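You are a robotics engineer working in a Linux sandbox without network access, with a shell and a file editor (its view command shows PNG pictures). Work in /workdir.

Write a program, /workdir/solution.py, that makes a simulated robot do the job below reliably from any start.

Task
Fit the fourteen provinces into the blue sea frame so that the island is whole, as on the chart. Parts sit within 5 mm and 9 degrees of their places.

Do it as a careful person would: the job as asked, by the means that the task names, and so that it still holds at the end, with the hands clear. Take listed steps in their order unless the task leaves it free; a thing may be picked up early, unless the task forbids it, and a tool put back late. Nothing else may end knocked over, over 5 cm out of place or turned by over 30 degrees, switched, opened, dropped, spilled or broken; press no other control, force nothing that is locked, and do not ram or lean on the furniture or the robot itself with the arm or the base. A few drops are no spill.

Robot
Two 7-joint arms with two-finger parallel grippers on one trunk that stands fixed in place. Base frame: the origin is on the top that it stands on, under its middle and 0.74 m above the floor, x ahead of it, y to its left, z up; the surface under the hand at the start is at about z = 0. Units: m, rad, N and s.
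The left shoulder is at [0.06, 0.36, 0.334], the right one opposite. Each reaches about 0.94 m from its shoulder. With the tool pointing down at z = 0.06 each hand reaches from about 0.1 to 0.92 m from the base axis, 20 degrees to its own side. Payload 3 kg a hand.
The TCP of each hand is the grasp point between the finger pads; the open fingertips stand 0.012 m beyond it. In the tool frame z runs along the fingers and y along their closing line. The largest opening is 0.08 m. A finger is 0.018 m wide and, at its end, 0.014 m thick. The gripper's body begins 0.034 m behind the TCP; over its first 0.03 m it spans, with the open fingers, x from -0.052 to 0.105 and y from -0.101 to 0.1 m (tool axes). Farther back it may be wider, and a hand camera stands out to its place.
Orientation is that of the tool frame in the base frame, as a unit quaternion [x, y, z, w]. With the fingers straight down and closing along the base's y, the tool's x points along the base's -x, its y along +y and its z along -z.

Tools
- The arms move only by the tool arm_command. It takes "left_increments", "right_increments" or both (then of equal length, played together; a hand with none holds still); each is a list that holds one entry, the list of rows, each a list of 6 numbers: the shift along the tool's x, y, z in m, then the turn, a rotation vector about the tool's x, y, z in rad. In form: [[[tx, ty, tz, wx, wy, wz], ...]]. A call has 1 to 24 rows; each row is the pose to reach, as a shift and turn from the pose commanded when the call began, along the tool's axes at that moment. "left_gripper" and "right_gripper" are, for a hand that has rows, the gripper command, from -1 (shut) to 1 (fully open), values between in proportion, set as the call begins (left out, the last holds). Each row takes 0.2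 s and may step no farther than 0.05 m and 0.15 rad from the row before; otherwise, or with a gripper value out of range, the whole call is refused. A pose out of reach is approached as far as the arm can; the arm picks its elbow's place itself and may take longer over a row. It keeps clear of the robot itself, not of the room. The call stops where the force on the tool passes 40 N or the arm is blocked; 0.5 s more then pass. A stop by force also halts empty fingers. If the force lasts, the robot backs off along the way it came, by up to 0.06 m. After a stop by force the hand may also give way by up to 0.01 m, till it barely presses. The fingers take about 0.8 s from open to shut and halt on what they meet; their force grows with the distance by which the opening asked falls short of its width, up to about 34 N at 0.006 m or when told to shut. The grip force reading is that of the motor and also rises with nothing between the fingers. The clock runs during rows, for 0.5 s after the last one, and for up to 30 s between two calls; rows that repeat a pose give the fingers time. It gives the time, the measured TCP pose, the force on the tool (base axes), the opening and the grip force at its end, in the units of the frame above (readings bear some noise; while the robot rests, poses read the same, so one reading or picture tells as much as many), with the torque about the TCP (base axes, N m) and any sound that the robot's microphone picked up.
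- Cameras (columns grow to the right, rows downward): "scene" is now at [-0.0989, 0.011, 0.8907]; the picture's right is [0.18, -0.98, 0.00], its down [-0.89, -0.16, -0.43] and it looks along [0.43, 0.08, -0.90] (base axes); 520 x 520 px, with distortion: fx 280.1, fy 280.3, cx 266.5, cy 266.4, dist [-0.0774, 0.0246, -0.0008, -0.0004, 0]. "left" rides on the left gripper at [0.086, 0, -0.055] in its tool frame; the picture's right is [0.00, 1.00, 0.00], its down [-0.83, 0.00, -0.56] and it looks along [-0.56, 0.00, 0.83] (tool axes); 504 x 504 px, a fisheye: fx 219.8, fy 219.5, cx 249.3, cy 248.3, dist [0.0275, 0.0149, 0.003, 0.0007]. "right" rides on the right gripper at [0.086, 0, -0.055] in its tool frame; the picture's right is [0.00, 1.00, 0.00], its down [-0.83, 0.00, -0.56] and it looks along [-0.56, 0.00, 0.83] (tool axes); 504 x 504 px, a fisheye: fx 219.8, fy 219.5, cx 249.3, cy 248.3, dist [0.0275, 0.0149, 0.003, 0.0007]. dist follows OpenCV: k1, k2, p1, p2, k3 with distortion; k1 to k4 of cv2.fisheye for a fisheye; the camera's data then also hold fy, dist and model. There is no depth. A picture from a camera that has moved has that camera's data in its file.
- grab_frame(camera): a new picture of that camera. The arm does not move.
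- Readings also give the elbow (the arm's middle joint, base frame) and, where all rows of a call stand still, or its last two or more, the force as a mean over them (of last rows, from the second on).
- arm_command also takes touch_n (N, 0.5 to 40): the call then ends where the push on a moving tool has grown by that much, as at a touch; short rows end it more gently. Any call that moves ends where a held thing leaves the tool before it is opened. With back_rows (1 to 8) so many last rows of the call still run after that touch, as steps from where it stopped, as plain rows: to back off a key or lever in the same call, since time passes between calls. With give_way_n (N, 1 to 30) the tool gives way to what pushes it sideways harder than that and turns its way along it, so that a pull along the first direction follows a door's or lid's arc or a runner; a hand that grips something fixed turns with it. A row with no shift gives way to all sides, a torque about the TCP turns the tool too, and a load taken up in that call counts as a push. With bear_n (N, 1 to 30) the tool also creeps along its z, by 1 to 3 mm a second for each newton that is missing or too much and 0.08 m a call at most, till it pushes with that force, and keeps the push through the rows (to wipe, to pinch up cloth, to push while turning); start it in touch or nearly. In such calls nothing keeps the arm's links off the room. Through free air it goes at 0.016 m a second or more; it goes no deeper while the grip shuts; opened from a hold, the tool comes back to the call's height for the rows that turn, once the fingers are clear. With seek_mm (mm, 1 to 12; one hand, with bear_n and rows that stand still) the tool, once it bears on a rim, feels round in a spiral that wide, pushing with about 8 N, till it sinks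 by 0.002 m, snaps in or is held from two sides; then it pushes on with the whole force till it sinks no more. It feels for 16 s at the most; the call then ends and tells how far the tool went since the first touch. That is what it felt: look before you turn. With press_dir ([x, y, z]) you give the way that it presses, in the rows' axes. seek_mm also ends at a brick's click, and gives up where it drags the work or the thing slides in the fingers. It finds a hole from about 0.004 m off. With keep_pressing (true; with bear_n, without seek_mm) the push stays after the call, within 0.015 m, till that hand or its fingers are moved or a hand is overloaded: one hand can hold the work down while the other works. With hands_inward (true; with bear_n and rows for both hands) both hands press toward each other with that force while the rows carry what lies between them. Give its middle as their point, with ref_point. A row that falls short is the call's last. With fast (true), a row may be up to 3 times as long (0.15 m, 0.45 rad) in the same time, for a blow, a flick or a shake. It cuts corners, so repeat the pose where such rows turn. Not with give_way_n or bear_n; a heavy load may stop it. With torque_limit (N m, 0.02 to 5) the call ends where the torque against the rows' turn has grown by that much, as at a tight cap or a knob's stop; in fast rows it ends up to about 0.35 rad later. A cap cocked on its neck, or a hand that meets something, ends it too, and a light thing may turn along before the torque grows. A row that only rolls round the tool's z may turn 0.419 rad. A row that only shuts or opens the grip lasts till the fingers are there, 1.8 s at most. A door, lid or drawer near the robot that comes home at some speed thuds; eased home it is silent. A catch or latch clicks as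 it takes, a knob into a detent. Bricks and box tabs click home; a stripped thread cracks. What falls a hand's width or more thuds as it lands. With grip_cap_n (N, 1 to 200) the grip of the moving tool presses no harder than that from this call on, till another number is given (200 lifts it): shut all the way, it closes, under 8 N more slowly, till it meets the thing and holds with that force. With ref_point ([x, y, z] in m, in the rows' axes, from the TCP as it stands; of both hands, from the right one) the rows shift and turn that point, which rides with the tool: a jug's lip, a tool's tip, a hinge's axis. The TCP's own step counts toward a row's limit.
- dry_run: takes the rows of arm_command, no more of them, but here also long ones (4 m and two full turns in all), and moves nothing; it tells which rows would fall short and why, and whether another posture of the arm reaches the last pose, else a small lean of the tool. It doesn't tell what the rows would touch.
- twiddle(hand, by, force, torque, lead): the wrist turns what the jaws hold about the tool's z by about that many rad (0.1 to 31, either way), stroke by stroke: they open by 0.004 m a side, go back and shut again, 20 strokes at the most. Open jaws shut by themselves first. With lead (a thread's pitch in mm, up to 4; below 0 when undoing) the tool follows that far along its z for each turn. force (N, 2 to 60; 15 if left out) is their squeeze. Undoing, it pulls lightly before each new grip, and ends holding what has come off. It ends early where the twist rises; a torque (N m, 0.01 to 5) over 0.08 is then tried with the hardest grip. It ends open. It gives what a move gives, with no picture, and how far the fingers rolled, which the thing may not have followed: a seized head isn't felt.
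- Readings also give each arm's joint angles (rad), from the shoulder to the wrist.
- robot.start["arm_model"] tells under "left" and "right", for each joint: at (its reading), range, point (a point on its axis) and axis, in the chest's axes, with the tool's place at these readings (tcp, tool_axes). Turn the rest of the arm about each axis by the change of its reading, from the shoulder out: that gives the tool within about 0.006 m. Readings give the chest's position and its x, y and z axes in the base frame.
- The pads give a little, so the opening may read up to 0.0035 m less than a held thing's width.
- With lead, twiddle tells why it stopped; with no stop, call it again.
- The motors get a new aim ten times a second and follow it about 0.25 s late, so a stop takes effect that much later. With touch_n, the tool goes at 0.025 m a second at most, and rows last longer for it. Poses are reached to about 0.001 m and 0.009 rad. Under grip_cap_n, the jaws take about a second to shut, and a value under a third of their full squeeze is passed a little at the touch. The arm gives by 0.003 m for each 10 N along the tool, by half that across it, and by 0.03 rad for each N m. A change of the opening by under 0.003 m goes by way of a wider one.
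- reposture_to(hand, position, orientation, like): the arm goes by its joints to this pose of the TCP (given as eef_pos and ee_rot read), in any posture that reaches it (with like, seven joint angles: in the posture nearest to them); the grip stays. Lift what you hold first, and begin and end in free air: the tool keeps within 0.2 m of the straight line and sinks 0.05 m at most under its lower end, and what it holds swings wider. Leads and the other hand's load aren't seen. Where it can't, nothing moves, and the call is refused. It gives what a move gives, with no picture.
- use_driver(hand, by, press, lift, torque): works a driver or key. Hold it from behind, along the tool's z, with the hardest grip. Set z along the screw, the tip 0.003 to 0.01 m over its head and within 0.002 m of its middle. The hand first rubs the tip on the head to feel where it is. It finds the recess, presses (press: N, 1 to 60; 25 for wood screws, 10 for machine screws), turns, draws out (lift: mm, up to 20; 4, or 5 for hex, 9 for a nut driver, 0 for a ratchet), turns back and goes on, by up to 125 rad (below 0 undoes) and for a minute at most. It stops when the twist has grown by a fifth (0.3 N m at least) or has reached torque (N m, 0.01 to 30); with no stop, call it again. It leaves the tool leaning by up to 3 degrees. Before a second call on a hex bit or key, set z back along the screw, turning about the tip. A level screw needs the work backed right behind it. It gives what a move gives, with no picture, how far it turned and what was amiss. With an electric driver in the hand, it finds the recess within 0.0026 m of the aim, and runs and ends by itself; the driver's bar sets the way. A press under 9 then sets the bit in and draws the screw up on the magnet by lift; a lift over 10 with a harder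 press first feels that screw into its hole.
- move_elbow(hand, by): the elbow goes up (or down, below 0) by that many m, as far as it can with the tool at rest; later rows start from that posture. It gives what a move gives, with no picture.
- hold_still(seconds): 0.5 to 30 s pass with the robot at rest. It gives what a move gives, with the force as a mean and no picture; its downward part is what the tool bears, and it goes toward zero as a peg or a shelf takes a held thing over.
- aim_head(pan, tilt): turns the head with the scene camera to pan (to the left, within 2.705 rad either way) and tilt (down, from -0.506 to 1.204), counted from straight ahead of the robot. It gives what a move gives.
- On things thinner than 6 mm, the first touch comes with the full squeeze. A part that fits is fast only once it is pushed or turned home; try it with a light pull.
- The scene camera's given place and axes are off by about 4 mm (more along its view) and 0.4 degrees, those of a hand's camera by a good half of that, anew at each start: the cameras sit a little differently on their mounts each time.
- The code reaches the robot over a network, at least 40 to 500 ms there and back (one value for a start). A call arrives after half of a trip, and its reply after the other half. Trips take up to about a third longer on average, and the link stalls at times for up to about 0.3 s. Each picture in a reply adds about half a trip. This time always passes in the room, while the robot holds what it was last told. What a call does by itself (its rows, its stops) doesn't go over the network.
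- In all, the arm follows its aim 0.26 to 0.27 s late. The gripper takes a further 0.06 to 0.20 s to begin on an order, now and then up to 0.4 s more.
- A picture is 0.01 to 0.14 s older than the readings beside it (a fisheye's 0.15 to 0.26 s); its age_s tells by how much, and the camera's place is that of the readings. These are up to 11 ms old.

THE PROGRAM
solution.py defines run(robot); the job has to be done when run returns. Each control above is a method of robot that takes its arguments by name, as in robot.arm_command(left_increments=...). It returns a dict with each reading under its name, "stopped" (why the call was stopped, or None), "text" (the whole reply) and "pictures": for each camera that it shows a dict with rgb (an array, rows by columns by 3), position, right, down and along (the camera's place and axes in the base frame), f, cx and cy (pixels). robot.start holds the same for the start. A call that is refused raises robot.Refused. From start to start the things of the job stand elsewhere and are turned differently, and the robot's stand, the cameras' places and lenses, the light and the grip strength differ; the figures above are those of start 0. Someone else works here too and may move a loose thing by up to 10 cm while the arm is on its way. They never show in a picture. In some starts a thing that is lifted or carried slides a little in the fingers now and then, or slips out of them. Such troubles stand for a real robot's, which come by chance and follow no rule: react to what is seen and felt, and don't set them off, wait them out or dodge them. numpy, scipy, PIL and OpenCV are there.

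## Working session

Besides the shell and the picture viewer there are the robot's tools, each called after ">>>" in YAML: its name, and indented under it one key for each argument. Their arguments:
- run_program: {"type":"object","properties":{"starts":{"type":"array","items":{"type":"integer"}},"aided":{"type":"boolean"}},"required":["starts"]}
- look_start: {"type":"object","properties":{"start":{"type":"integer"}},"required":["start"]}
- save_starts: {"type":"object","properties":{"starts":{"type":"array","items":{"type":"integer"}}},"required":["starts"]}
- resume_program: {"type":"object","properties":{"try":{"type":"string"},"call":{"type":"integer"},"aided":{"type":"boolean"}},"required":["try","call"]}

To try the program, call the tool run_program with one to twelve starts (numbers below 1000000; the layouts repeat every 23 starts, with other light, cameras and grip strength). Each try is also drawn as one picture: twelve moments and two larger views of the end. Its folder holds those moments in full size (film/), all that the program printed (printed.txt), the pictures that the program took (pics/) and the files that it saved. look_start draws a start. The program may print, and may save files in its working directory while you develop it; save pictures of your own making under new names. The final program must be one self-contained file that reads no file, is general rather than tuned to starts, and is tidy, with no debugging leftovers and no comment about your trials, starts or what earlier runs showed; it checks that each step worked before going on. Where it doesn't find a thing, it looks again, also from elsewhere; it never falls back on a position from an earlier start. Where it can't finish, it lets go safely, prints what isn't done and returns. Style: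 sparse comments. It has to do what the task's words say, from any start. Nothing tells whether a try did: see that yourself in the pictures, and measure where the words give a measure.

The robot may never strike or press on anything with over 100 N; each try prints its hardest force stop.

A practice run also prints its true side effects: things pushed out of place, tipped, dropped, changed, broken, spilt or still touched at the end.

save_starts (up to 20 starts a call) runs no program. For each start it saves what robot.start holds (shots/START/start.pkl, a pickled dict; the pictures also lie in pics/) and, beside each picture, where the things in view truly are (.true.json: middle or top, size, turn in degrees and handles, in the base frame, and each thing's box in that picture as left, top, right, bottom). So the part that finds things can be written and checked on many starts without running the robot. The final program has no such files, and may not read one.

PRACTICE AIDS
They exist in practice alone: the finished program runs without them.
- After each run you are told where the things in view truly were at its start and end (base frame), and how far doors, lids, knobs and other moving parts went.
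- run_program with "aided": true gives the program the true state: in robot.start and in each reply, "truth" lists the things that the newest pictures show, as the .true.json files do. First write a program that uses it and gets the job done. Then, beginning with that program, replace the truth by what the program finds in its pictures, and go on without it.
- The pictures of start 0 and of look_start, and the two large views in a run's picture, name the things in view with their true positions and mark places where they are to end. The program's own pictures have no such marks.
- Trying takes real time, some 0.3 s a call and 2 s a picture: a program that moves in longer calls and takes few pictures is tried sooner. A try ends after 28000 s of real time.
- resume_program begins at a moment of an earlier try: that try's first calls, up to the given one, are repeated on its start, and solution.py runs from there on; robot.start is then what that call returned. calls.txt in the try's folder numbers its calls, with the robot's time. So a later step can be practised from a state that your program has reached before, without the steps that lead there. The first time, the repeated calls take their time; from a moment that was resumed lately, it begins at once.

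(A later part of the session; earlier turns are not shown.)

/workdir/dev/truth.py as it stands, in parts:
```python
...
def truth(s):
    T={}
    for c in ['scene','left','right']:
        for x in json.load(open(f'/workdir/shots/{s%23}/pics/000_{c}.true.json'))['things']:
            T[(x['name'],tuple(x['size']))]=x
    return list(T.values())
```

```bash
cd /workdir/runs/008*; cat printed.txt | cut -c1-200
```

```text
left [0.06 0.36] 0 3.14 0 r 0.155 z 0.050 slack [0.003] [ 0.145  0.117  0.223  2.998  2.431 -0.038  1.073] the arm would meet the robot's body; short by 0.095 m and  None
left [0.06 0.36] 0 3.14 -0.25 r 0.142 z 0.050 slack [0.016] [-0.4    0.349  0.564  2.812  2.646 -0.319  0.649] the arm would meet the robot's body; short by 0.082 m and  None
no start 0 3.141592653589793 -0.45
no start 0 3.541592653589793 -0.4
no start 0 2.741592653589793 -0.4
left [0.06 0.36] 0 0.00 0.7 r 0.143 z 0.050 slack [0.01] [ 1.531  0.431 -1.237  2.972  0.667  0.922 -0.48 ] the arm would meet the robot's body; short by 0.084 m and  None
left [0.06 0.36] 0 1.57 0 r 0.202 z 0.051 slack [-0.001] [-0.483  0.164  0.873  3.016  1.772 -0.124  0.175] the arm would meet the robot's body; short by 0.142 m and  None
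no start -0.8 3.141592653589793 -0.45
left [0.06 0.36] -0.8 0.00 0.7 r 0.146 z 0.050 slack [0.012] [ 2.313  0.421 -1.223  2.964  0.651  0.918 -0.466] the arm would meet the robot's body; short by 0.087 m and  None
no start -1.57 3.141592653589793 0
no start -1.57 3.141592653589793 -0.25
no start -1.57 3.141592653589793 -0.45
no start -1.57 3.541592653589793 -0.4
no start -1.57 2.741592653589793 -0.4
no start -1.57 0 0.7
no start -1.57 1.57 0
no start 0.8 3.141592653589793 -0.45
left [0.06 0.36] 0.8 0.00 0.7 r 0.139 z 0.050 slack [0.006] [ 0.754  0.421 -1.251  2.988  0.672  0.909 -0.475] the arm would meet the robot's body; short by 0.077 m and  None
left [0. 0.] 0.3 3.14 0 r 0.081 z 0.051 slack [-0.041] [ 1.569  0.159 -0.03   2.896  0.066  0.089 -1.374] the arm would meet the robot's body; short by 0.022 m and  None
no start 1.3 3.141592653589793 0
left [0. 0.] 0.3 3.14 -0.45 r 0.065 z 0.049 slack [-0.025] [ 1.082  0.206  0.445  2.759  1.358  0.356 -2.649] the arm would meet the robot's body; short by 0.006 m and  None
none 1.3 3.141592653589793 -0.45
OTHER [ 1.041  0.055 -0.027  2.907  0.008  0.179 -3.407] [ 0.826  0.056  0.175  2.906 -0.049  0.182 -3.367]
left [0. 0.] 0.3 1.57 0 r 0.135 z 0.049 slack [-0.043] [ 1.168  0.157  0.126  2.913 -0.237  0.075 -2.882] the arm would meet the robot's body; short by 0.075 m and  None
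no start 1.3 1.57 0
right [0.06 0.36] -0.8 3.14 0 r 0.157 z 0.049 slack [-0.009] [ 1.365  0.642  0.028  1.941 -0.044  0.557 -0.923]  the arm would meet the other arm; short by 0.097 m and 0. None
right [0.06 0.36] -0.8 3.14 -0.25 r 0.144 z 0.050 slack [0.016] [ 1.061  0.665  0.325  2.012  0.068  0.36  -1.103]  the arm would meet the robot's body; short by 0.085 m and None
right [0.06 0.36] -0.8 3.14 -0.45 r 0.132 z 0.050 slack [0.015] [ 0.794  0.761  0.586  2.051  0.061  0.216 -1.201]  the arm would meet the robot's body; short by 0.073 m and None
right [0.06 0.36] -0.8 0.00 0.7 r 0.146 z 0.051 slack [0.015] [0.449 0.967 0.871 2.117 0.077 0.099 1.705]  the arm would meet the robot's body; short by 0.087 m and None
right [0.06 0.36] -0.8 1.57 0 r 0.210 z 0.050 slack [0.013] [ 1.302  0.578  0.017  2.061 -0.021  0.504  0.564]  the arm would meet the robot's body; short by 0.149 m and None
no start -1.57 3.141592653589793 0
no start -1.57 3.141592653589793 -0.25
no start -1.57 3.141592653589793 -0.45
no start -1.57 0 0.7
no start -1.57 1.57 0
```

```bash
cd /workdir; ls; ls src dev runs; cat src/a_head.py src/c_geom.py src/d_arm.py
```

```text
dev
pics
runs
shots
solution.py
src
start0
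dev:
armexp.py
exp3.py
exp4.py
exp5.py
exp5b.py
feas.py
geo.py
kin.py
lay.py
m0.png
m1.png
mont.py
truth.py

runs:
003_start11
004_start0
005_start0
006_start0
007_start14
008_start14

src:
a_head.py
c_geom.py
d_arm.py
"""Fits the fourteen provinces of the island puzzle into the sea frame.

The hand cameras find the frame, the chart and the pieces by their outlines. Each piece is taken by its
knob, measured in the hand, and lowered into its place by touch; a piece that no single grip can bring
there is set down and taken anew.
"""
import cv2
import numpy as np
from scipy.optimize import least_squares
from scipy.spatial.distance import cdist
from scipy.spatial.transform import Rotation

UP = np.array([0.0, 0.0, 1.0])


def unit(v):
    return v / np.maximum(np.linalg.norm(v, axis=-1, keepdims=True), 1e-12)


def dot(a, b):
    return np.sum(a * b, axis=-1)


def wrap(a):
    return (a + np.pi) % (2 * np.pi) - np.pi


def spin(axis, angle):
    k = np.cross(np.eye(3), axis)
    a = np.asarray(angle, float)[..., None, None]
    return np.eye(3) + np.sin(a) * k + (1 - np.cos(a)) * (k @ k)


def angle_about(axis, a, b):
    return np.arctan2(dot(axis, np.cross(a, b)), dot(a, b))


def hand_axes(yaw, lean=0.0):
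    """Fingers down; a positive lean raises the camera's side."""
    return spin(UP, yaw) @ np.diag([-1.0, 1.0, -1.0]) @ spin([0, 1, 0], lean)


def rigid(R, p):
    T = np.eye(4)
    T[:3, :3], T[:3, 3] = R, p
    return T


def level(x, y, z, yaw):
    return rigid(spin(UP, yaw), [x, y, z])


def nudge(v):
    return rigid(Rotation.from_rotvec(v[3:]).as_matrix(), v[:3])


def raised(T, dz):
    return rigid(T[:3, :3], T[:3, 3] + dz * UP)


def apply(T, points):
    return points @ T[:3, :3].T + T[:3, 3]


def yaw_of(T):
    return np.arctan2(T[1, 0] - T[0, 1], T[0, 0] + T[1, 1])


def tilt_of(T):
    return np.arccos(min(T[2, 2], 1.0))


def apart(A, B):
    """Distance and angle between two poses."""
    turn = np.arccos(np.clip((np.trace(A[:3, :3].T @ B[:3, :3]) - 1) / 2, -1, 1))
    return np.linalg.norm(A[:3, 3] - B[:3, 3]), turn


inv = np.linalg.inv


# The right arm, stretched upward, as rods (link, end, end, radius) in mm from its foot.
ARM_RODS = [
    (0, (0, -22, 0), (0, 22, 0), 72), (0, (0, -8, 65), (0, 8, 65), 64), (0, (0, 0, 110), (0, 0, 140), 58),
    (0, (-90, -15, 5), (-90, 15, 5), 66), (0, (-45, 0, 55), (-45, 0, 55), 62),
    (1, (0, 0, 170), (0, 0, 200), 56), (1, (0, -15, 230), (0, -72, 334), 56), (1, (0, -36, 334), (0, 0, 334), 56),
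    (2, (0, 36, 334), (0, 72, 334), 56), (2, (0, 60, 365), (0, 10, 446), 56), (2, (0, 0, 480), (0, 0, 520), 56),
    (3, (0, 0, 555), (82, 56, 650), 57), (4, (82, 0, 650), (82, -56, 650), 57), (4, (55, -40, 685), (0, 0, 750), 57),
    (5, (0, 0, 785), (0, 0, 825), 57), (5, (0, 55, 865), (0, 85, 990), 40), (5, (0, 80, 1034), (0, 40, 1034), 50),
    (6, (0, 0, 1034), (-44, 0, 1034), 48), (6, (-88, 0, 995), (-88, 0, 1060), 46),
    (7, (-88, 0, 1085), (-88, 0, 1100), 45)]
# The hand, in mm along the tool's axes; the fingers come last.
HAND_RODS = [
    ((0, -77, -58), (0, 77, -58), 25), ((0, -77, -82), (0, 77, -82), 26), ((0, -65, -118), (0, 65, -118), 28),
    ((-10, 90, -46), (10, 90, -46), 12), ((-10, -90, -46), (10, -90, -46), 12),
    ((-40, -5, -55), (-40, 5, -55), 13), ((-40, -5, -71), (-40, 5, -71), 13),
    ((88, 0, -66), (88, 0, -66), 19), ((40, 0, -90), (65, 0, -78), 10)]
FINGER_RODS = [((0, 23, -1), (0, 35, -24), 11), ((0, -23, -1), (0, -35, -24), 11)]
MAST_RODS = [((0, 0, 10), (0, 0, 70), 52), ((-15, 0, 110), (-150, 0, 850), 32), ((-110, 0, 900), (-110, 0, 900), 90)]
BODY_MARGIN, CHART_MARGIN = 0.03, 0.02
CHART_HALF_WIDTH, CHART_DEPTH, CHART_HEIGHT, CHART_LEAN = 0.21, 0.193, 0.27, np.radians(62)


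def beads(a, b, radius):
    count = int(np.ceil(np.linalg.norm(np.subtract(b, a)) / (0.8 * radius))) + 1
    return np.c_[np.linspace(a, b, count), np.full(count, radius)] / 1000


MAST = np.vstack([beads(*rod) for rod in MAST_RODS])


class Room:
    """What the arms have to keep clear of, as far as it has been seen."""

    def __init__(self):
        self.chart = None
        self.knobs = np.zeros((0, 3))
        self.span = None

    def distance(self, p):
        if self.chart is None:
            return p[..., 2] - CHART_HEIGHT + np.maximum(0.4 - p[..., 0], 0)
        x, y, z = np.moveaxis(apply(inv(self.chart), p), -1, 0)
        face = np.maximum(-y * np.sin(CHART_LEAN) + z * np.cos(CHART_LEAN), z - CHART_HEIGHT)
        side = np.abs(x) - CHART_HALF_WIDTH
        # Beside the pieces, the chart's row of the table may hold other tall things.
        if self.span is not None:
            side = np.minimum(side, np.minimum(p[..., 1] - self.span[0], self.span[1] - p[..., 1]))
        wedge = np.hypot(np.maximum(face, 0), np.maximum(side, 0)) + np.minimum(np.maximum(face, side), 0)
        return np.minimum(wedge, CHART_DEPTH + 0.09 - y)


class Chain:
    """Kinematics and clearances of one arm."""

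    def __init__(self, model, chest, room):
        axis = unit(np.array(model['axis'], float))
        point = np.array(model['point']) + chest
        tcp, tool = np.array(model['tcp']) + chest, np.array(model['tool_axes']).T
        for i in range(7):
            back = spin(axis[i], -model['at'][i])
            axis[i + 1:] = axis[i + 1:] @ back.T
            point[i + 1:] = (point[i + 1:] - point[i]) @ back.T + point[i]
            tcp, tool = back @ (tcp - point[i]) + point[i], back @ tool
        self.axis, self.point, self.tcp, self.tool = np.round(axis), point, tcp, np.round(tool)
        self.low, self.high = np.array(model['range']).T + [[0.025], [-0.025]]
        self.foot = point[0] * [1, 1, 0]
        self.outward = np.sign(self.foot[1])
        self.room = room
        self.others = MAST
        parts = [(k, beads(*rod) * [1, -self.outward, 1, 1] + [*self.foot, 0]) for k, *rod in ARM_RODS]
        parts += [(k, beads(*rod) + [*tcp, 0]) for k, rods in ((7, HAND_RODS), (8, FINGER_RODS)) for rod in rods]
        self.link = np.concatenate([[k] * len(b) for k, b in parts])
        shape = np.vstack([b for _, b in parts])
        self.centre, self.radius = shape[:, :3], shape[:, 3]

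    def links(self, q):
        R, t = [np.broadcast_to(np.eye(3), q.shape[:-1] + (3, 3))], [np.zeros(q.shape[:-1] + (3,))]
        for i in range(7):
            turned = R[-1] @ spin(self.axis[i], q[..., i])
            t.append(t[-1] + (R[-1] - turned) @ self.point[i])
            R.append(turned)
        return R, t

    def forward(self, q):
        R, t = self.links(q)
        return R[7] @ self.tool, R[7] @ self.tcp + t[7]

    def balls(self, q):
        R, t = self.links(q)
        return np.concatenate([self.centre[self.link == k] @ np.swapaxes(R[min(k, 7)], -1, -2)
                               + t[min(k, 7)][..., None, :] for k in range(9)], -2)

    def slack(self, q, floor=None):
        """Room to spare for each posture; with floor, the fingers too must stay above that height."""
        if len(q) > 400:
            return np.concatenate([self.slack(q[i:i + 400], floor) for i in range(0, len(q), 400)])
        balls, r = self.balls(q), self.radius
        far, wrist, trunk, body = self.link >= 3, self.link >= 5, self.link <= 2, (self.link >= 5) & (self.link < 8)
        a, b = balls[:, wrist], balls[:, trunk]
        squares = dot(a, a)[:, :, None] + dot(b, b)[:, None] - 2 * a @ np.swapaxes(b, 1, 2)
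        own = (np.sqrt(np.maximum(squares, 0)) - r[trunk]).min(2) - r[wrist]
        rest = (cdist(balls[:, far].reshape(-1, 3), self.others[:, :3]) - self.others[:, 3]).min(1)
        height = balls[..., 2] - r
        gaps = [own - BODY_MARGIN, rest.reshape(len(q), -1) - r[far] - BODY_MARGIN,
                self.room.distance(balls[:, far]) - r[far] - CHART_MARGIN,
                balls[:, far, 0] - r[far] + 0.3, height[:, far & (self.link < 7)] - 0.07,
                3 * (height[:, body] - 0.024) if floor is None else 3 * (height[:, wrist] - floor),
                np.minimum(q - self.low, self.high - q) / 4]
        if len(self.room.knobs):
            near = cdist(balls[:, body].reshape(-1, 3), self.room.knobs).min(1)
            gaps.append(3 * (near.reshape(len(q), -1) - r[body] - 0.013))
        return np.min([g.min(1) for g in gaps], 0)

    def postures(self, R, p, swings):
        """The arm's postures (..., swing, 8, 7) for tool poses, nan where there is none.

        A swing turns the wrist about the tool's axis, away from the line to the arm's foot.
        """
        inward = np.einsum('...ij,...i->...j', R, (self.foot - p) * [1, 1, 0])
        q7 = wrap(-self.axis[6, 2] * np.arctan2(inward[..., 1], inward[..., 0])[..., None] + swings)
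        link6 = (R @ self.tool.T)[..., None, :, :] @ spin(self.axis[6], -q7)
        a6, a7 = link6[..., 1], link6[..., 2]
        span = (p - self.point[0])[..., None, :] + link6 @ (self.point[4] - self.tcp)
        upper, fore = self.point[3] - self.point[0], self.point[4] - self.point[3]
        bend = (dot(span, span) - upper @ upper - fore @ fore) / (2 * np.linalg.norm(upper) * np.linalg.norm(fore))
        found = []
        with np.errstate(invalid='ignore'):
            q4 = np.arccos(bend) + angle_about(self.axis[3], fore, upper)
            rise = (spin(self.axis[3], -q4) @ upper + fore)[..., 2]
            flat = span - a6 * dot(span, a6)[..., None]
            off = np.arccos(rise / np.linalg.norm(flat, axis=-1))[..., None]
            for side in (1, -1):
                a5 = unit(flat) * np.cos(off) + side * np.cross(a6, unit(flat)) * np.sin(off)
                a4 = unit(np.cross(span, a5))
                a3 = a5 * np.cos(q4)[..., None] - np.cross(a4, a5) * np.sin(q4)[..., None]
                for a2 in (unit(np.cross(UP, a3)), unit(np.cross(a3, UP))):
                    q = np.stack([np.arctan2(-a2[..., 0], a2[..., 1]), angle_about(a2, UP, a3), angle_about(a3, a2, a4),
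                                  q4, angle_about(a5, a4, a6), angle_about(a6, a5, a7)], -1) * self.axis[:6].sum(1)
                    found += [np.concatenate([q, last[..., None]], -1) for last in (q7, q7 - 2 * np.pi)]
            q = np.stack(found, -2)
            q[~((q > self.low) & (q < self.high)).all(-1) | (np.abs(q[..., 2]) > 2.0)] = np.nan
        return q

    def settle(self, q, R, p, rows=slice(None)):
        """The posture nearest to q that has the tool at a pose, in the given rows of the pose's error."""
        for _ in range(12):
            turns, shifts = self.links(q)
            now = turns[7] @ self.tcp + shifts[7]
            error = np.r_[p - now, Rotation.from_matrix(R @ (turns[7] @ self.tool).T).as_rotvec()][rows]
            if np.abs(error).max() < 1e-4:
                return q
            axes = np.array([turns[i] @ self.axis[i] for i in range(7)])
            pivots = np.array([turns[i] @ self.point[i] + shifts[i] for i in range(7)])
            ease = np.clip(np.minimum(q - self.low, self.high - q) / 0.15, 0.05, 1)
            J = np.hstack([np.cross(axes, now - pivots), axes]).T[rows] * ease
            q = q + ease * (J.T @ np.linalg.solve(J @ J.T + 1e-6 * np.eye(len(J)), error))
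        return None

    def passable(self, path, floor=None, least=0.0):
        steps = [np.linspace(a, b, int(np.abs(b - a).max() / 0.04) + 2) for a, b in zip(path, path[1:])]
        return self.slack(np.vstack(steps), floor).min() >= least

    def route(self, start, goal, floor, rng):
        """Postures from start to goal with clear straight joint moves between them, or None."""
        least = min(0.004, self.slack(np.array([start, goal]), floor).min() - 0.002)
        if self.passable([start, goal], floor, least):
            return [goal]
        low = np.maximum(np.minimum(start, goal) - 0.9, self.low)
        high = np.minimum(np.maximum(start, goal) + 0.9, self.high)
        trees = [[[start]], [[goal]]]
        for turn in range(700):
            aim, tips = rng.uniform(low, high), []
            for tree, stride in ((trees[turn % 2], 0.5), (trees[1 - turn % 2], np.inf)):
                branch = min(tree, key=lambda b: np.linalg.norm(b[-1] - aim))
                aim = branch[-1] + (aim - branch[-1]) * min(1, stride / np.linalg.norm(aim - branch[-1]))
                if not self.passable([branch[-1], aim], floor, least):
                    break
                tips.append(branch + [aim])
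                tree.append(tips[-1])
            if len(tips) == 2:
                path = tips[turn % 2] + tips[1 - turn % 2][-2::-1]
                short, i = [], 0
                while i < len(path) - 1:
                    i = next(j for j in range(len(path) - 1, i, -1)
                             if j == i + 1 or self.passable([path[i], path[j]], floor, least))
                    short.append(path[i])
                return short
        return None
```

```bash
cd /workdir; cat dev/geo.py dev/truth.py dev/exp5.py; cat solution.py | tail -80
```

```text
import numpy as np, cv2, pickle
from scipy.spatial.transform import Rotation as Rot
np.set_printoptions(precision=4, suppress=True, linewidth=160)
def project(pic, P, pos=None, Rc=None):
    pos = pic['position'] if pos is None else pos
    Rc = np.array([pic['right'], pic['down'], pic['along']]) if Rc is None else Rc
    q = (P - pos) @ Rc.T
    k = pic['dist']
    if pic['model'] == 'fisheye':
        r = np.hypot(q[..., 0], q[..., 1]) + 1e-12
        t = np.arctan2(r, q[..., 2]); t2 = t * t
        s = t * (1 + t2 * (k[0] + t2 * (k[1] + t2 * (k[2] + t2 * k[3])))) / r
        x, y = q[..., 0] * s, q[..., 1] * s
    else:
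        a, b = q[..., 0] / q[..., 2], q[..., 1] / q[..., 2]; r2 = a * a + b * b
        g = 1 + r2 * (k[0] + r2 * (k[1] + r2 * k[4]))
        x = a * g + 2 * k[2] * a * b + k[3] * (r2 + 2 * a * a); y = b * g + k[2] * (r2 + 2 * b * b) + 2 * k[3] * a * b
    return np.stack([pic['f'] * x + pic['cx'], pic['fy'] * y + pic['cy']], -1)
def ortho(pic, o, ex, ey, w, h, res, **kw):
    u, v = np.meshgrid((np.arange(int(w / res)) + .5) * res - w / 2, h / 2 - (np.arange(int(h / res)) + .5) * res)
    P = np.array(o) + u[..., None] * np.array(ex) + v[..., None] * np.array(ey)
    m = project(pic, P, **kw).astype(np.float32)
    return cv2.remap(pic['rgb'], m[..., 0], m[..., 1], cv2.INTER_CUBIC)
import json,numpy as np
def truth(s):
    T={}
    for c in ['scene','left','right']:
        for x in json.load(open(f'/workdir/shots/{s%23}/pics/000_{c}.true.json'))['things']:
            T[(x['name'],tuple(x['size']))]=x
    return list(T.values())
import pickle, time
np.set_printoptions(precision=3, suppress=True, linewidth=200)
class H(Chain):
    def __init__(s, robot, side, room):
        super().__init__(robot.start['arm_model'][side], np.array(robot.start['chest position']), room)
        s.robot, s.side = robot, side; s.read(robot.start); s.rng = np.random.default_rng(0)
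    def read(s, r):
        s.last = r; s.q = np.array(r[s.side + '_joint angles'])
        s.pose = rigid(Rotation.from_quat(r[s.side + '_ee_rot']).as_matrix(), r[s.side + '_eef_pos'])
    def rep(s, q):
        R, p = s.forward(q)
        try: s.read(s.robot.reposture_to(hand=s.side, position=p.tolist(), orientation=Rotation.from_matrix(R).as_quat().tolist(), like=q.tolist()))
        except s.robot.Refused as e:
            print('REFUSED', q, s.slack(np.linspace(s.q, q, 20)).min(), e); return False
        if np.abs(s.q - q).max() > 0.15: print('OTHER', q, s.q)
        return True
    def travel(s, q, floor=0.045):
        s.others = np.vstack([MAST, np.c_[s.mate.balls(s.mate.q), s.mate.radius]])
        path = s.route(s.q, q, floor, s.rng)
        if path is None: print('no route'); return False
        for b in path:
            a = s.q; n = int(np.abs(b - a)[:6].max() / 1.0) + 1
            for i in range(n):
                if not s.rep(a + (b - a) * (i + 1) / n): return False
        return True
    def rows(s, T, step=0.045, **kw):
        D = inv(s.pose) @ T; v = np.r_[D[:3, 3], Rotation.from_matrix(D[:3, :3]).as_rotvec()]
        n = int(max(1, np.ceil(np.linalg.norm(v[:3]) / step), np.ceil(np.linalg.norm(v[3:]) / 0.14)))
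        s.read(s.robot.arm_command(**{s.side + '_increments': [[(v * (i + 1) / n).tolist() for i in range(n)]]}, **kw))
    def best(s, T, sw=np.arange(-24, 24) * np.pi / 24, w=0.002):
        s.others = np.vstack([MAST, np.c_[s.mate.balls(s.mate.q), s.mate.radius]])
        q = s.postures(T[:3, :3], T[:3, 3], sw).reshape(-1, 7); q = q[~np.isnan(q[:, 0])]
        if not len(q): return None
        c = np.minimum(s.slack(q), 0.04) - w * (np.abs(q[:, 2]) + np.abs(q[:, 4]) + np.abs(q[:, 1]))
        return q[np.argmax(c)]
PARK = np.array([-1.57, -0.4, 0, 2.3, 0, 1.24, 0])
def setup(robot):
    room = Room(); L, R = H(robot, 'left', room), H(robot, 'right', room); L.mate, R.mate = R, L
    c = [x for x in robot.start['truth'] if x['name'] == 'island chart'][0]
    room.chart = level(*c['centre'][:2], 0, np.radians(c['yaw'])) @ level(0, -0.0965, 0, 0)
    for h in (L, R): h.rows(raised(h.pose, 0.36 - h.pose[2, 3]), **{h.side + '_gripper': -0.15}); h.travel(PARK, 0.3)
    return room, L, R
                short, i = [], 0
                while i < len(path) - 1:
                    i = next(j for j in range(len(path) - 1, i, -1)
                             if j == i + 1 or self.passable([path[i], path[j]], floor, least))
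                    short.append(path[i])
                return short
        return None


import pickle, time
np.set_printoptions(precision=3, suppress=True, linewidth=200)
class H(Chain):
    def __init__(s, robot, side, room):
        super().__init__(robot.start['arm_model'][side], np.array(robot.start['chest position']), room)
        s.robot, s.side = robot, side; s.read(robot.start); s.rng = np.random.default_rng(0)
    def read(s, r):
        s.last = r; s.q = np.array(r[s.side + '_joint angles'])
        s.pose = rigid(Rotation.from_quat(r[s.side + '_ee_rot']).as_matrix(), r[s.side + '_eef_pos'])
    def rep(s, q):
        R, p = s.forward(q)
        try: s.read(s.robot.reposture_to(hand=s.side, position=p.tolist(), orientation=Rotation.from_matrix(R).as_quat().tolist(), like=q.tolist()))
        except s.robot.Refused as e:
            print('REFUSED', q, s.slack(np.linspace(s.q, q, 20)).min(), e); return False
        if np.abs(s.q - q).max() > 0.15: print('OTHER', q, s.q)
        return True
    def travel(s, q, floor=0.045):
        s.others = np.vstack([MAST, np.c_[s.mate.balls(s.mate.q), s.mate.radius]])
        path = s.route(s.q, q, floor, s.rng)
        if path is None: print('no route'); return False
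        for b in path:
            a = s.q; n = int(np.abs(b - a)[:6].max() / 1.0) + 1
            for i in range(n):
                if not s.rep(a + (b - a) * (i + 1) / n): return False
        return True
    def rows(s, T, step=0.045, **kw):
        D = inv(s.pose) @ T; v = np.r_[D[:3, 3], Rotation.from_matrix(D[:3, :3]).as_rotvec()]
        n = int(max(1, np.ceil(np.linalg.norm(v[:3]) / step), np.ceil(np.linalg.norm(v[3:]) / 0.14)))
        s.read(s.robot.arm_command(**{s.side + '_increments': [[(v * (i + 1) / n).tolist() for i in range(n)]]}, **kw))
    def best(s, T, sw=np.arange(-24, 24) * np.pi / 24, w=0.002):
        s.others = np.vstack([MAST, np.c_[s.mate.balls(s.mate.q), s.mate.radius]])
        q = s.postures(T[:3, :3], T[:3, 3], sw).reshape(-1, 7); q = q[~np.isnan(q[:, 0])]
        if not len(q): return None
        c = np.minimum(s.slack(q), 0.04) - w * (np.abs(q[:, 2]) + np.abs(q[:, 4]) + np.abs(q[:, 1]))
        return q[np.argmax(c)]
PARK = np.array([-1.57, -0.4, 0, 2.3, 0, 1.24, 0])
def setup(robot):
    room = Room(); L, R = H(robot, 'left', room), H(robot, 'right', room); L.mate, R.mate = R, L
    c = [x for x in robot.start['truth'] if x['name'] == 'island chart'][0]
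    room.chart = level(*c['centre'][:2], 0, np.radians(c['yaw'])) @ level(0, -0.0965, 0, 0)
    for h in (L, R): h.rows(raised(h.pose, 0.36 - h.pose[2, 3]), **{h.side + '_gripper': -0.15}); h.travel(PARK, 0.3)
    return room, L, R
def run(robot):
    room, L, R = setup(robot)
    B = np.array([0.06, 0.36, 0]); out = []
    jobs = []
    for bear in (0, -0.8, -1.57, 0.8):
        for rel, lean in ((np.pi, 0), (np.pi, -0.25), (np.pi, -0.45), (np.pi + 0.4, -0.4), (np.pi - 0.4, -0.4), (0, 0.7), (1.57, 0)):
            if bear in (0, -1.57) or lean in (-0.45, 0.7): jobs.append((L, B, bear, rel, lean))
    for rel, lean in ((np.pi, 0), (np.pi, -0.45), (1.57, 0)): jobs.append((L, B * 0, 0.3, rel, lean)); jobs.append((L, B * 0, 1.3, rel, lean))
    for bear in (-0.8, -1.57):
        for rel, lean in ((np.pi, 0), (np.pi, -0.25), (np.pi, -0.45), (0, 0.7), (1.57, 0)): jobs.append((R, B, bear, rel, lean))
    last = L
    for h, C, bear, rel, lean in jobs:
        if h is not last: last.travel(PARK); last = h
        u = np.array([np.cos(bear), np.sin(bear), 0]); Rm = hand_axes(bear + rel, lean)
        r0 = 0.14 if rel != 1.57 else 0.2
        q = h.best(rigid(Rm, C + u * r0 + [0, 0, 0.05]))
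        if q is None: print('none', bear, rel, lean); continue
        for k in range(1, 6):
            if q is not None: q = h.settle(q, Rm, C + u * (r0 + 0.01 * k) + [0, 0, 0.05 + 0.005 * k])
        if q is None or h.slack(q[None])[0] < 0.01: print('no start', bear, rel, lean); continue
        if not h.travel(q): continue
        h.rows(rigid(Rm, C + u * (r0 + 0.03) + [0, 0, 0.05]))
        T = rigid(Rm, C + u * 0.06 + [0, 0, 0.05]); D = inv(h.pose) @ T
        why = robot.dry_run(**{h.side + '_increments': [[D[:3, 3].tolist() + [0, 0, 0]]]})['text']
        h.rows(T, step=0.01)
        print(h.side, C[:2], bear, '%.2f' % rel, lean, 'r %.3f' % np.linalg.norm(h.pose[:2, 3] - C[:2]), 'z %.3f' % h.pose[2, 3], 'slack', h.slack(h.q[None]), h.q, why[42:100], h.last['stopped'])
        out.append((h.side, h.q, h.mate.q, why))
        h.rows(rigid(Rm, C + u * (r0 + 0.05) + [0, 0, 0.08]))
    pickle.dump(out, open('bound.pkl', 'wb'))
```

```bash
cd /workdir; python3 -c "
import pickle,numpy as np
np.set_printoptions(precision=4,suppress=True,linewidth=160)
for f in ['runs/005_start0/log.pkl','runs/006_start0/log.pkl']:
    L=pickle.load(open(f,'rb'))
    i=0
    for d in L:
        if 'pic' in d:
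            p=d['pic']; print(i,d['side'],np.array(p['position']),np.array(p['along']),len(d['truth'] or []),list(d.keys())); i+=1
    print()
"; python3 -c "
import sys; sys.path.insert(0,'dev')
from truth import *
for x in truth(0): print(x)
"
```

```text
0 left [0.3931 0.0901 0.3763] [ 0.5628  0.0006 -0.8266] 16 ['pic', 'side', 'read', 'truth']
1 left [0.402  0.0895 0.2982] [ 0.7816  0.003  -0.6237] 16 ['pic', 'side', 'read', 'truth']
2 left [0.4338 0.0894 0.3479] [ 0.2903 -0.003  -0.957 ] 16 ['pic', 'side', 'read', 'truth']
3 left [0.3133 0.0899 0.2034] [ 0.566  -0.0008 -0.8244] 16 ['pic', 'side', 'read', 'truth']
4 left [0.2946 0.0898 0.1527] [ 0.5651 -0.0004 -0.825 ] 16 ['pic', 'side', 'read', 'truth']
5 left [0.2515 0.091  0.1139] [ 0.5657 -0.0005 -0.8246] 16 ['pic', 'side', 'read', 'truth']
6 left [0.3314 0.1752 0.1546] [ 0.0408 -0.5643 -0.8245] 16 ['pic', 'side', 'read', 'truth']
7 left [0.3299 0.126  0.1758] [ 0.0425 -0.5612 -0.8267] 16 ['pic', 'side', 'read', 'truth']
8 left [0.3559 0.2903 0.1768] [ 0.5604 -0.0028 -0.8283] 16 ['pic', 'side', 'read', 'truth']
9 left [0.354  0.289  0.1151] [ 0.5634 -0.0026 -0.8262] 16 ['pic', 'side', 'read', 'truth']
10 left [0.3541 0.291  0.0832] [ 0.5633 -0.003  -0.8262] 16 ['pic', 'side', 'read', 'truth']
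11 left [0.3542 0.2909 0.0832] [ 0.5634 -0.0028 -0.8262] 16 ['pic', 'side', 'read', 'truth']
12 left [0.3555 0.2902 0.1147] [ 0.5637 -0.0025 -0.826 ] 16 ['pic', 'side', 'read', 'truth']
13 left [0.2465 0.0883 0.1137] [ 0.5634 -0.0033 -0.8261] 16 ['pic', 'side', 'read', 'truth']
14 left [0.2477 0.0884 0.0939] [ 0.5634 -0.0026 -0.8262] 16 ['pic', 'side', 'read', 'truth']
15 left [0.2477 0.0884 0.0938] [ 0.5634 -0.0027 -0.8262] 16 ['pic', 'side', 'read', 'truth']
16 left [0.2491 0.0889 0.1535] [ 0.5634 -0.0023 -0.8262] 16 ['pic', 'side', 'read', 'truth']
17 right [ 0.3482 -0.2667  0.1594] [ 0.563  -0.0001 -0.8265] 16 ['pic', 'side', 'read', 'truth']
18 right [ 0.349  -0.2679  0.1086] [ 0.5631 -0.0002 -0.8264] 16 ['pic', 'side', 'read', 'truth']
19 right [ 0.4309 -0.3522  0.1061] [ 0.0395  0.5599 -0.8276] 16 ['pic', 'side', 'read', 'truth']
20 right [ 0.4304 -0.1811  0.1057] [ 0.0396 -0.565  -0.8241] 16 ['pic', 'side', 'read', 'truth']

0 left [0.2646 0.1501 0.3051] [ 0.5627 -0.0042 -0.8267] 0 ['pic', 'side', 'read', 'truth']
1 right [ 0.3297 -0.2125  0.2586] [0.0034 0.9997 0.0223] 0 ['pic', 'side', 'read', 'truth']
2 right [ 0.3297 -0.2125  0.2585] [0.0035 0.9997 0.0221] 0 ['pic', 'side', 'read', 'truth']
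3 right [ 0.3297 -0.2125  0.2585] [0.0035 0.9997 0.0221] 0 ['pic', 'side', 'read', 'truth']
4 right [ 0.1642 -0.0504  0.2549] [ 0.5626 -0.001  -0.8268] 0 ['pic', 'side', 'read', 'truth']
5 right [0.249  0.0142 0.2545] [ 0.0042  0.563  -0.8264] 0 ['pic', 'side', 'read', 'truth']
6 right [0.3131 0.0417 0.205 ] [-0.4159  0.3754 -0.8283] 0 ['pic', 'side', 'read', 'truth']
7 right [ 0.3056 -0.0503  0.205 ] [-0.5634 -0.0031 -0.8262] 0 ['pic', 'side', 'read', 'truth']
8 left [0.1809 0.4062 0.1546] [ 0.5182  0.2211 -0.8262] 0 ['pic', 'side', 'read', 'truth']
9 left [0.181  0.4063 0.1546] [ 0.5182  0.2211 -0.8262] 0 ['pic', 'side', 'read', 'truth']

{'name': 'blue sea frame', 'centre': [0.337, 0.09, 0.009], 'size': [0.28, 0.2, 0.018], 'yaw': -90.0, 'tilt': 0, 'foot_top_z': [0.0, 0.018], 'box': [375, 0, 482, 77]}
{'name': 'yellow province piece', 'centre': [0.228, 0.284, 0.014], 'size': [0.056, 0.051, 0.027], 'yaw': -177.0, 'tilt': 0, 'foot_top_z': [0.0, 0.027]}
{'name': 'green province piece', 'centre': [0.518, 0.516, 0.014], 'size': [0.059, 0.061, 0.027], 'yaw': -78.0, 'tilt': 0, 'foot_top_z': [0.0, 0.027]}
{'name': 'pink province piece', 'centre': [0.543, -0.209, 0.014], 'size': [0.07, 0.049, 0.027], 'yaw': 102.0, 'tilt': 0, 'foot_top_z': [0.0, 0.027], 'box': [247, 77, 305, 117]}
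{'name': 'orange province piece', 'centre': [0.116, 0.044, 0.014], 'size': [0.064, 0.063, 0.027], 'yaw': -129.0, 'tilt': 0, 'foot_top_z': [0.0, 0.027]}
{'name': 'purple province piece', 'centre': [0.49, 0.114, 0.014], 'size': [0.059, 0.053, 0.027], 'yaw': 157.0, 'tilt': 0, 'foot_top_z': [0.0, 0.027], 'box': [442, 73, 491, 132]}
{'name': 'red province piece', 'centre': [0.442, 0.288, 0.014], 'size': [0.062, 0.049, 0.027], 'yaw': -69.0, 'tilt': 0, 'foot_top_z': [0.0, 0.027]}
{'name': 'teal province piece', 'centre': [0.572, 0.387, 0.014], 'size': [0.063, 0.062, 0.027], 'yaw': -130.0, 'tilt': 0, 'foot_top_z': [0.0, 0.027]}
{'name': 'yellow province piece', 'centre': [0.15, -0.12, 0.014], 'size': [0.062, 0.06, 0.027], 'yaw': -112.0, 'tilt': 0, 'foot_top_z': [0.0, 0.027]}
{'name': 'green province piece', 'centre': [0.236, -0.263, 0.014], 'size': [0.06, 0.064, 0.027], 'yaw': -82.0, 'tilt': 0, 'foot_top_z': [0.0, 0.027]}
{'name': 'pink province piece', 'centre': [0.235, 0.429, 0.014], 'size': [0.062, 0.054, 0.027], 'yaw': -116.0, 'tilt': 0, 'foot_top_z': [0.0, 0.027]}
{'name': 'orange province piece', 'centre': [0.49, 0.198, 0.014], 'size': [0.065, 0.051, 0.027], 'yaw': 90.0, 'tilt': 0, 'foot_top_z': [0.0, 0.027], 'box': [478, 98, 501, 134]}
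{'name': 'red province piece', 'centre': [0.112, 0.22, 0.014], 'size': [0.057, 0.053, 0.027], 'yaw': 35.0, 'tilt': 0, 'foot_top_z': [0.0, 0.027]}
{'name': 'purple province piece', 'centre': [0.434, -0.268, 0.014], 'size': [0.055, 0.064, 0.027], 'yaw': -47.0, 'tilt': 0, 'foot_top_z': [0.0, 0.027], 'box': [187, -7, 249, 46]}
{'name': 'teal province piece', 'centre': [0.286, -0.108, 0.014], 'size': [0.044, 0.062, 0.027], 'yaw': 176.0, 'tilt': 0, 'foot_top_z': [0.0, 0.027]}
{'name': 'island chart', 'centre': [0.641, 0.09, 0.133], 'size': [0.42, 0.193, 0.265], 'yaw': -90.0, 'tilt': 0, 'foot_top_z': [0.0, 0.265], 'box': [314, 100, 506, 393]}
```

View /workdir/start0/pics/000_scene.png

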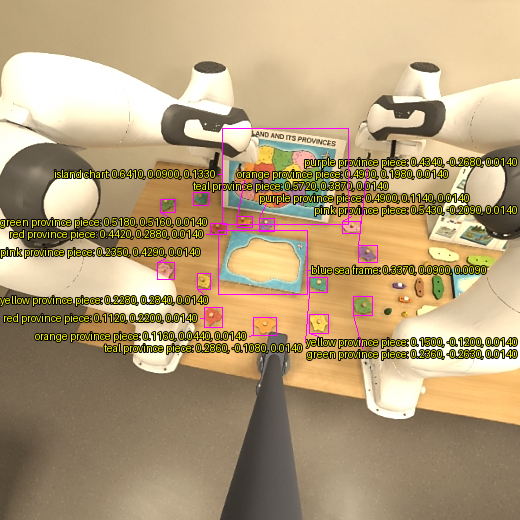

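```bash
cd /workdir; cat > dev/t1.py <<'E'
import sys; sys.path.insert(0,'dev')
from geo import *
L=[d for d in pickle.load(open('runs/005_start0/log.pkl','rb')) if 'pic' in d]
ims=[L[i]['pic']['rgb'] for i in (0,1,3,4,9,10,13,14,18)]
m=np.vstack([np.hstack(ims[i*3:i*3+3]) for i in range(3)])
cv2.imwrite('dev/m0.png',m[...,::-1])
E
python3 dev/t1.py
```

```text
(no output)
```

View /workdir/dev/m0.png

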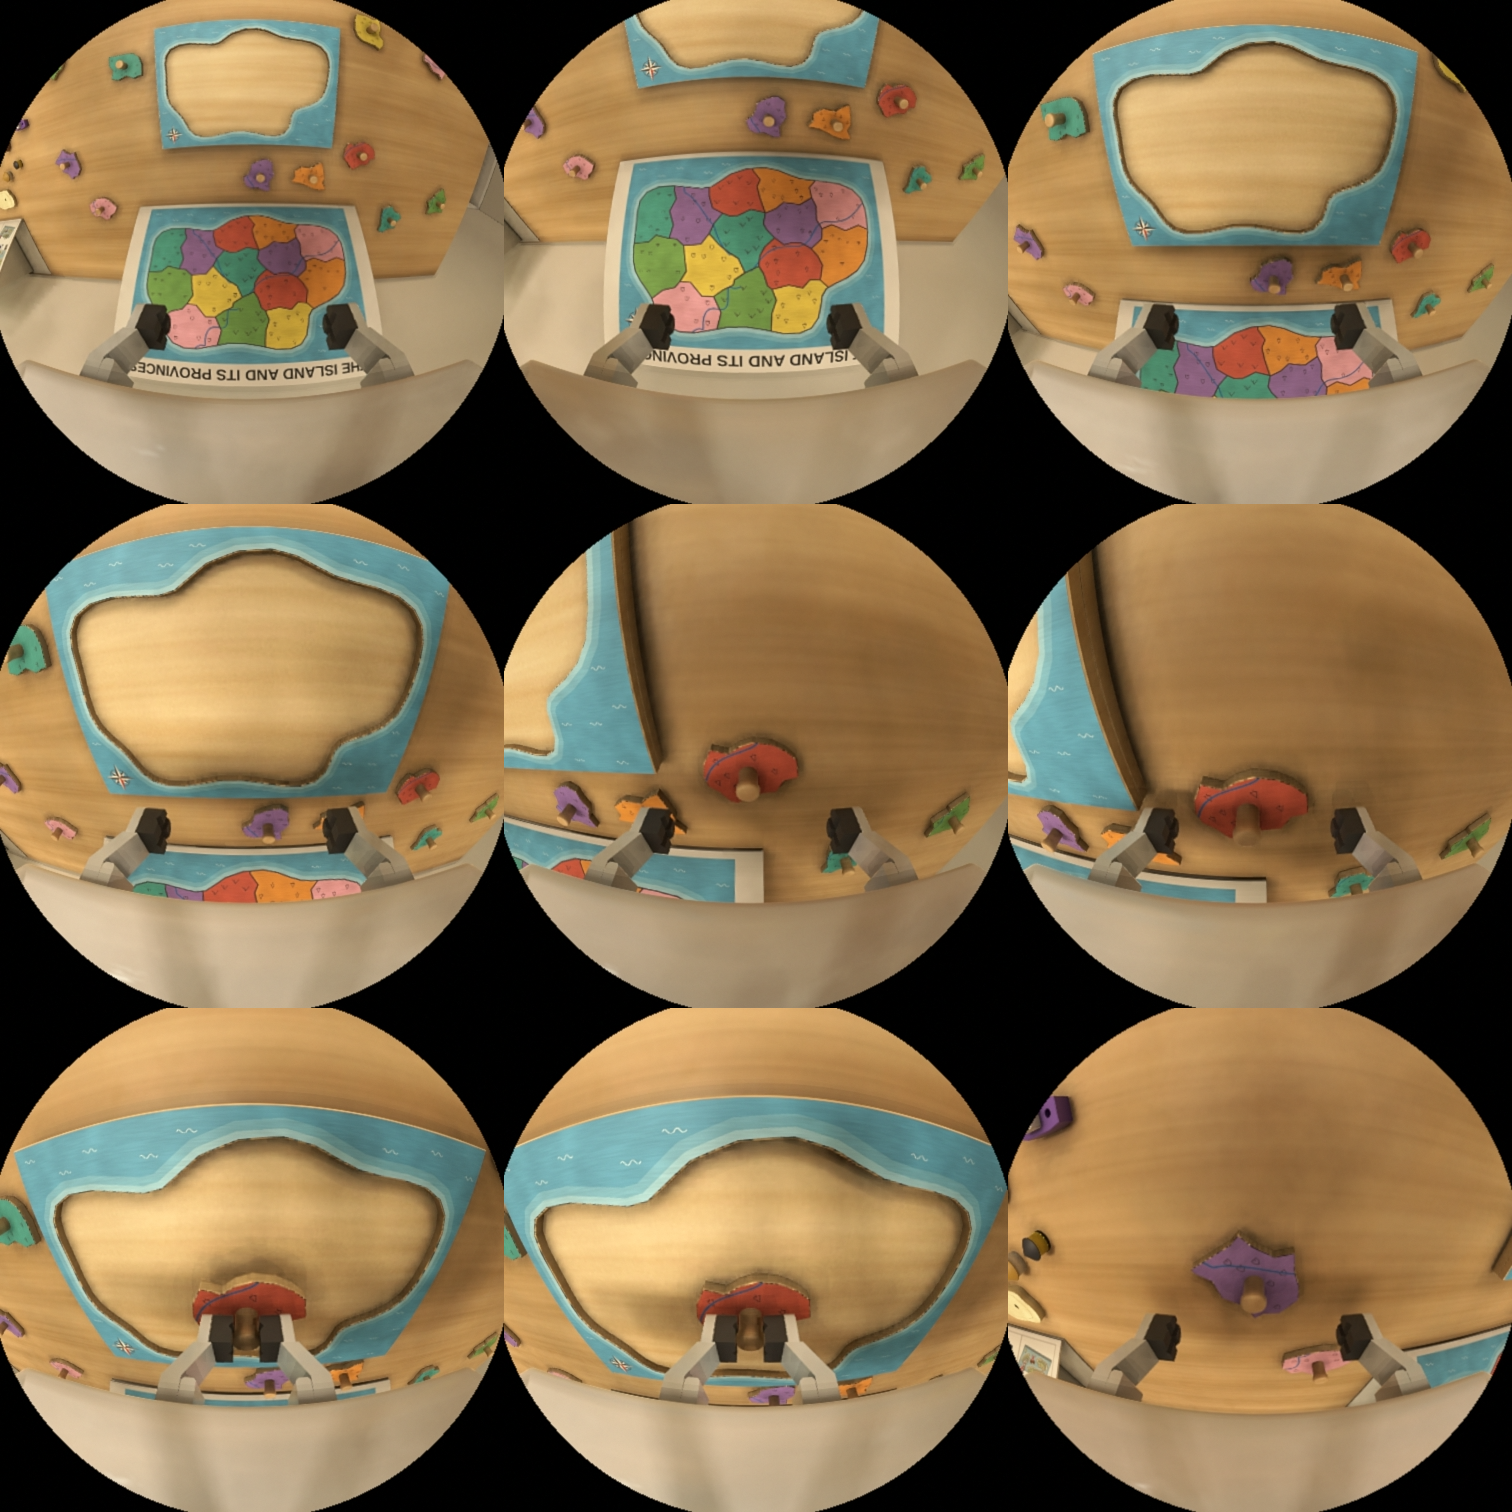

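```bash
cd /workdir; cat > dev/t1.py <<'E'
import sys; sys.path.insert(0,'dev')
from geo import *
L=[d for d in pickle.load(open('runs/005_start0/log.pkl','rb')) if 'pic' in d]
def z(i,x,y,w=150,h=120): return cv2.resize(L[i]['pic']['rgb'][y:y+h,x:x+w],None,fx=5,fy=5,interpolation=cv2.INTER_CUBIC)
m=np.vstack([np.hstack([z(10,175,245),z(18,170,210)]),np.hstack([z(14,175,250),z(14,130,110)])])
cv2.imwrite('dev/m0.png',m[...,::-1])
E
python3 dev/t1.py
```

```text
(no output)
```

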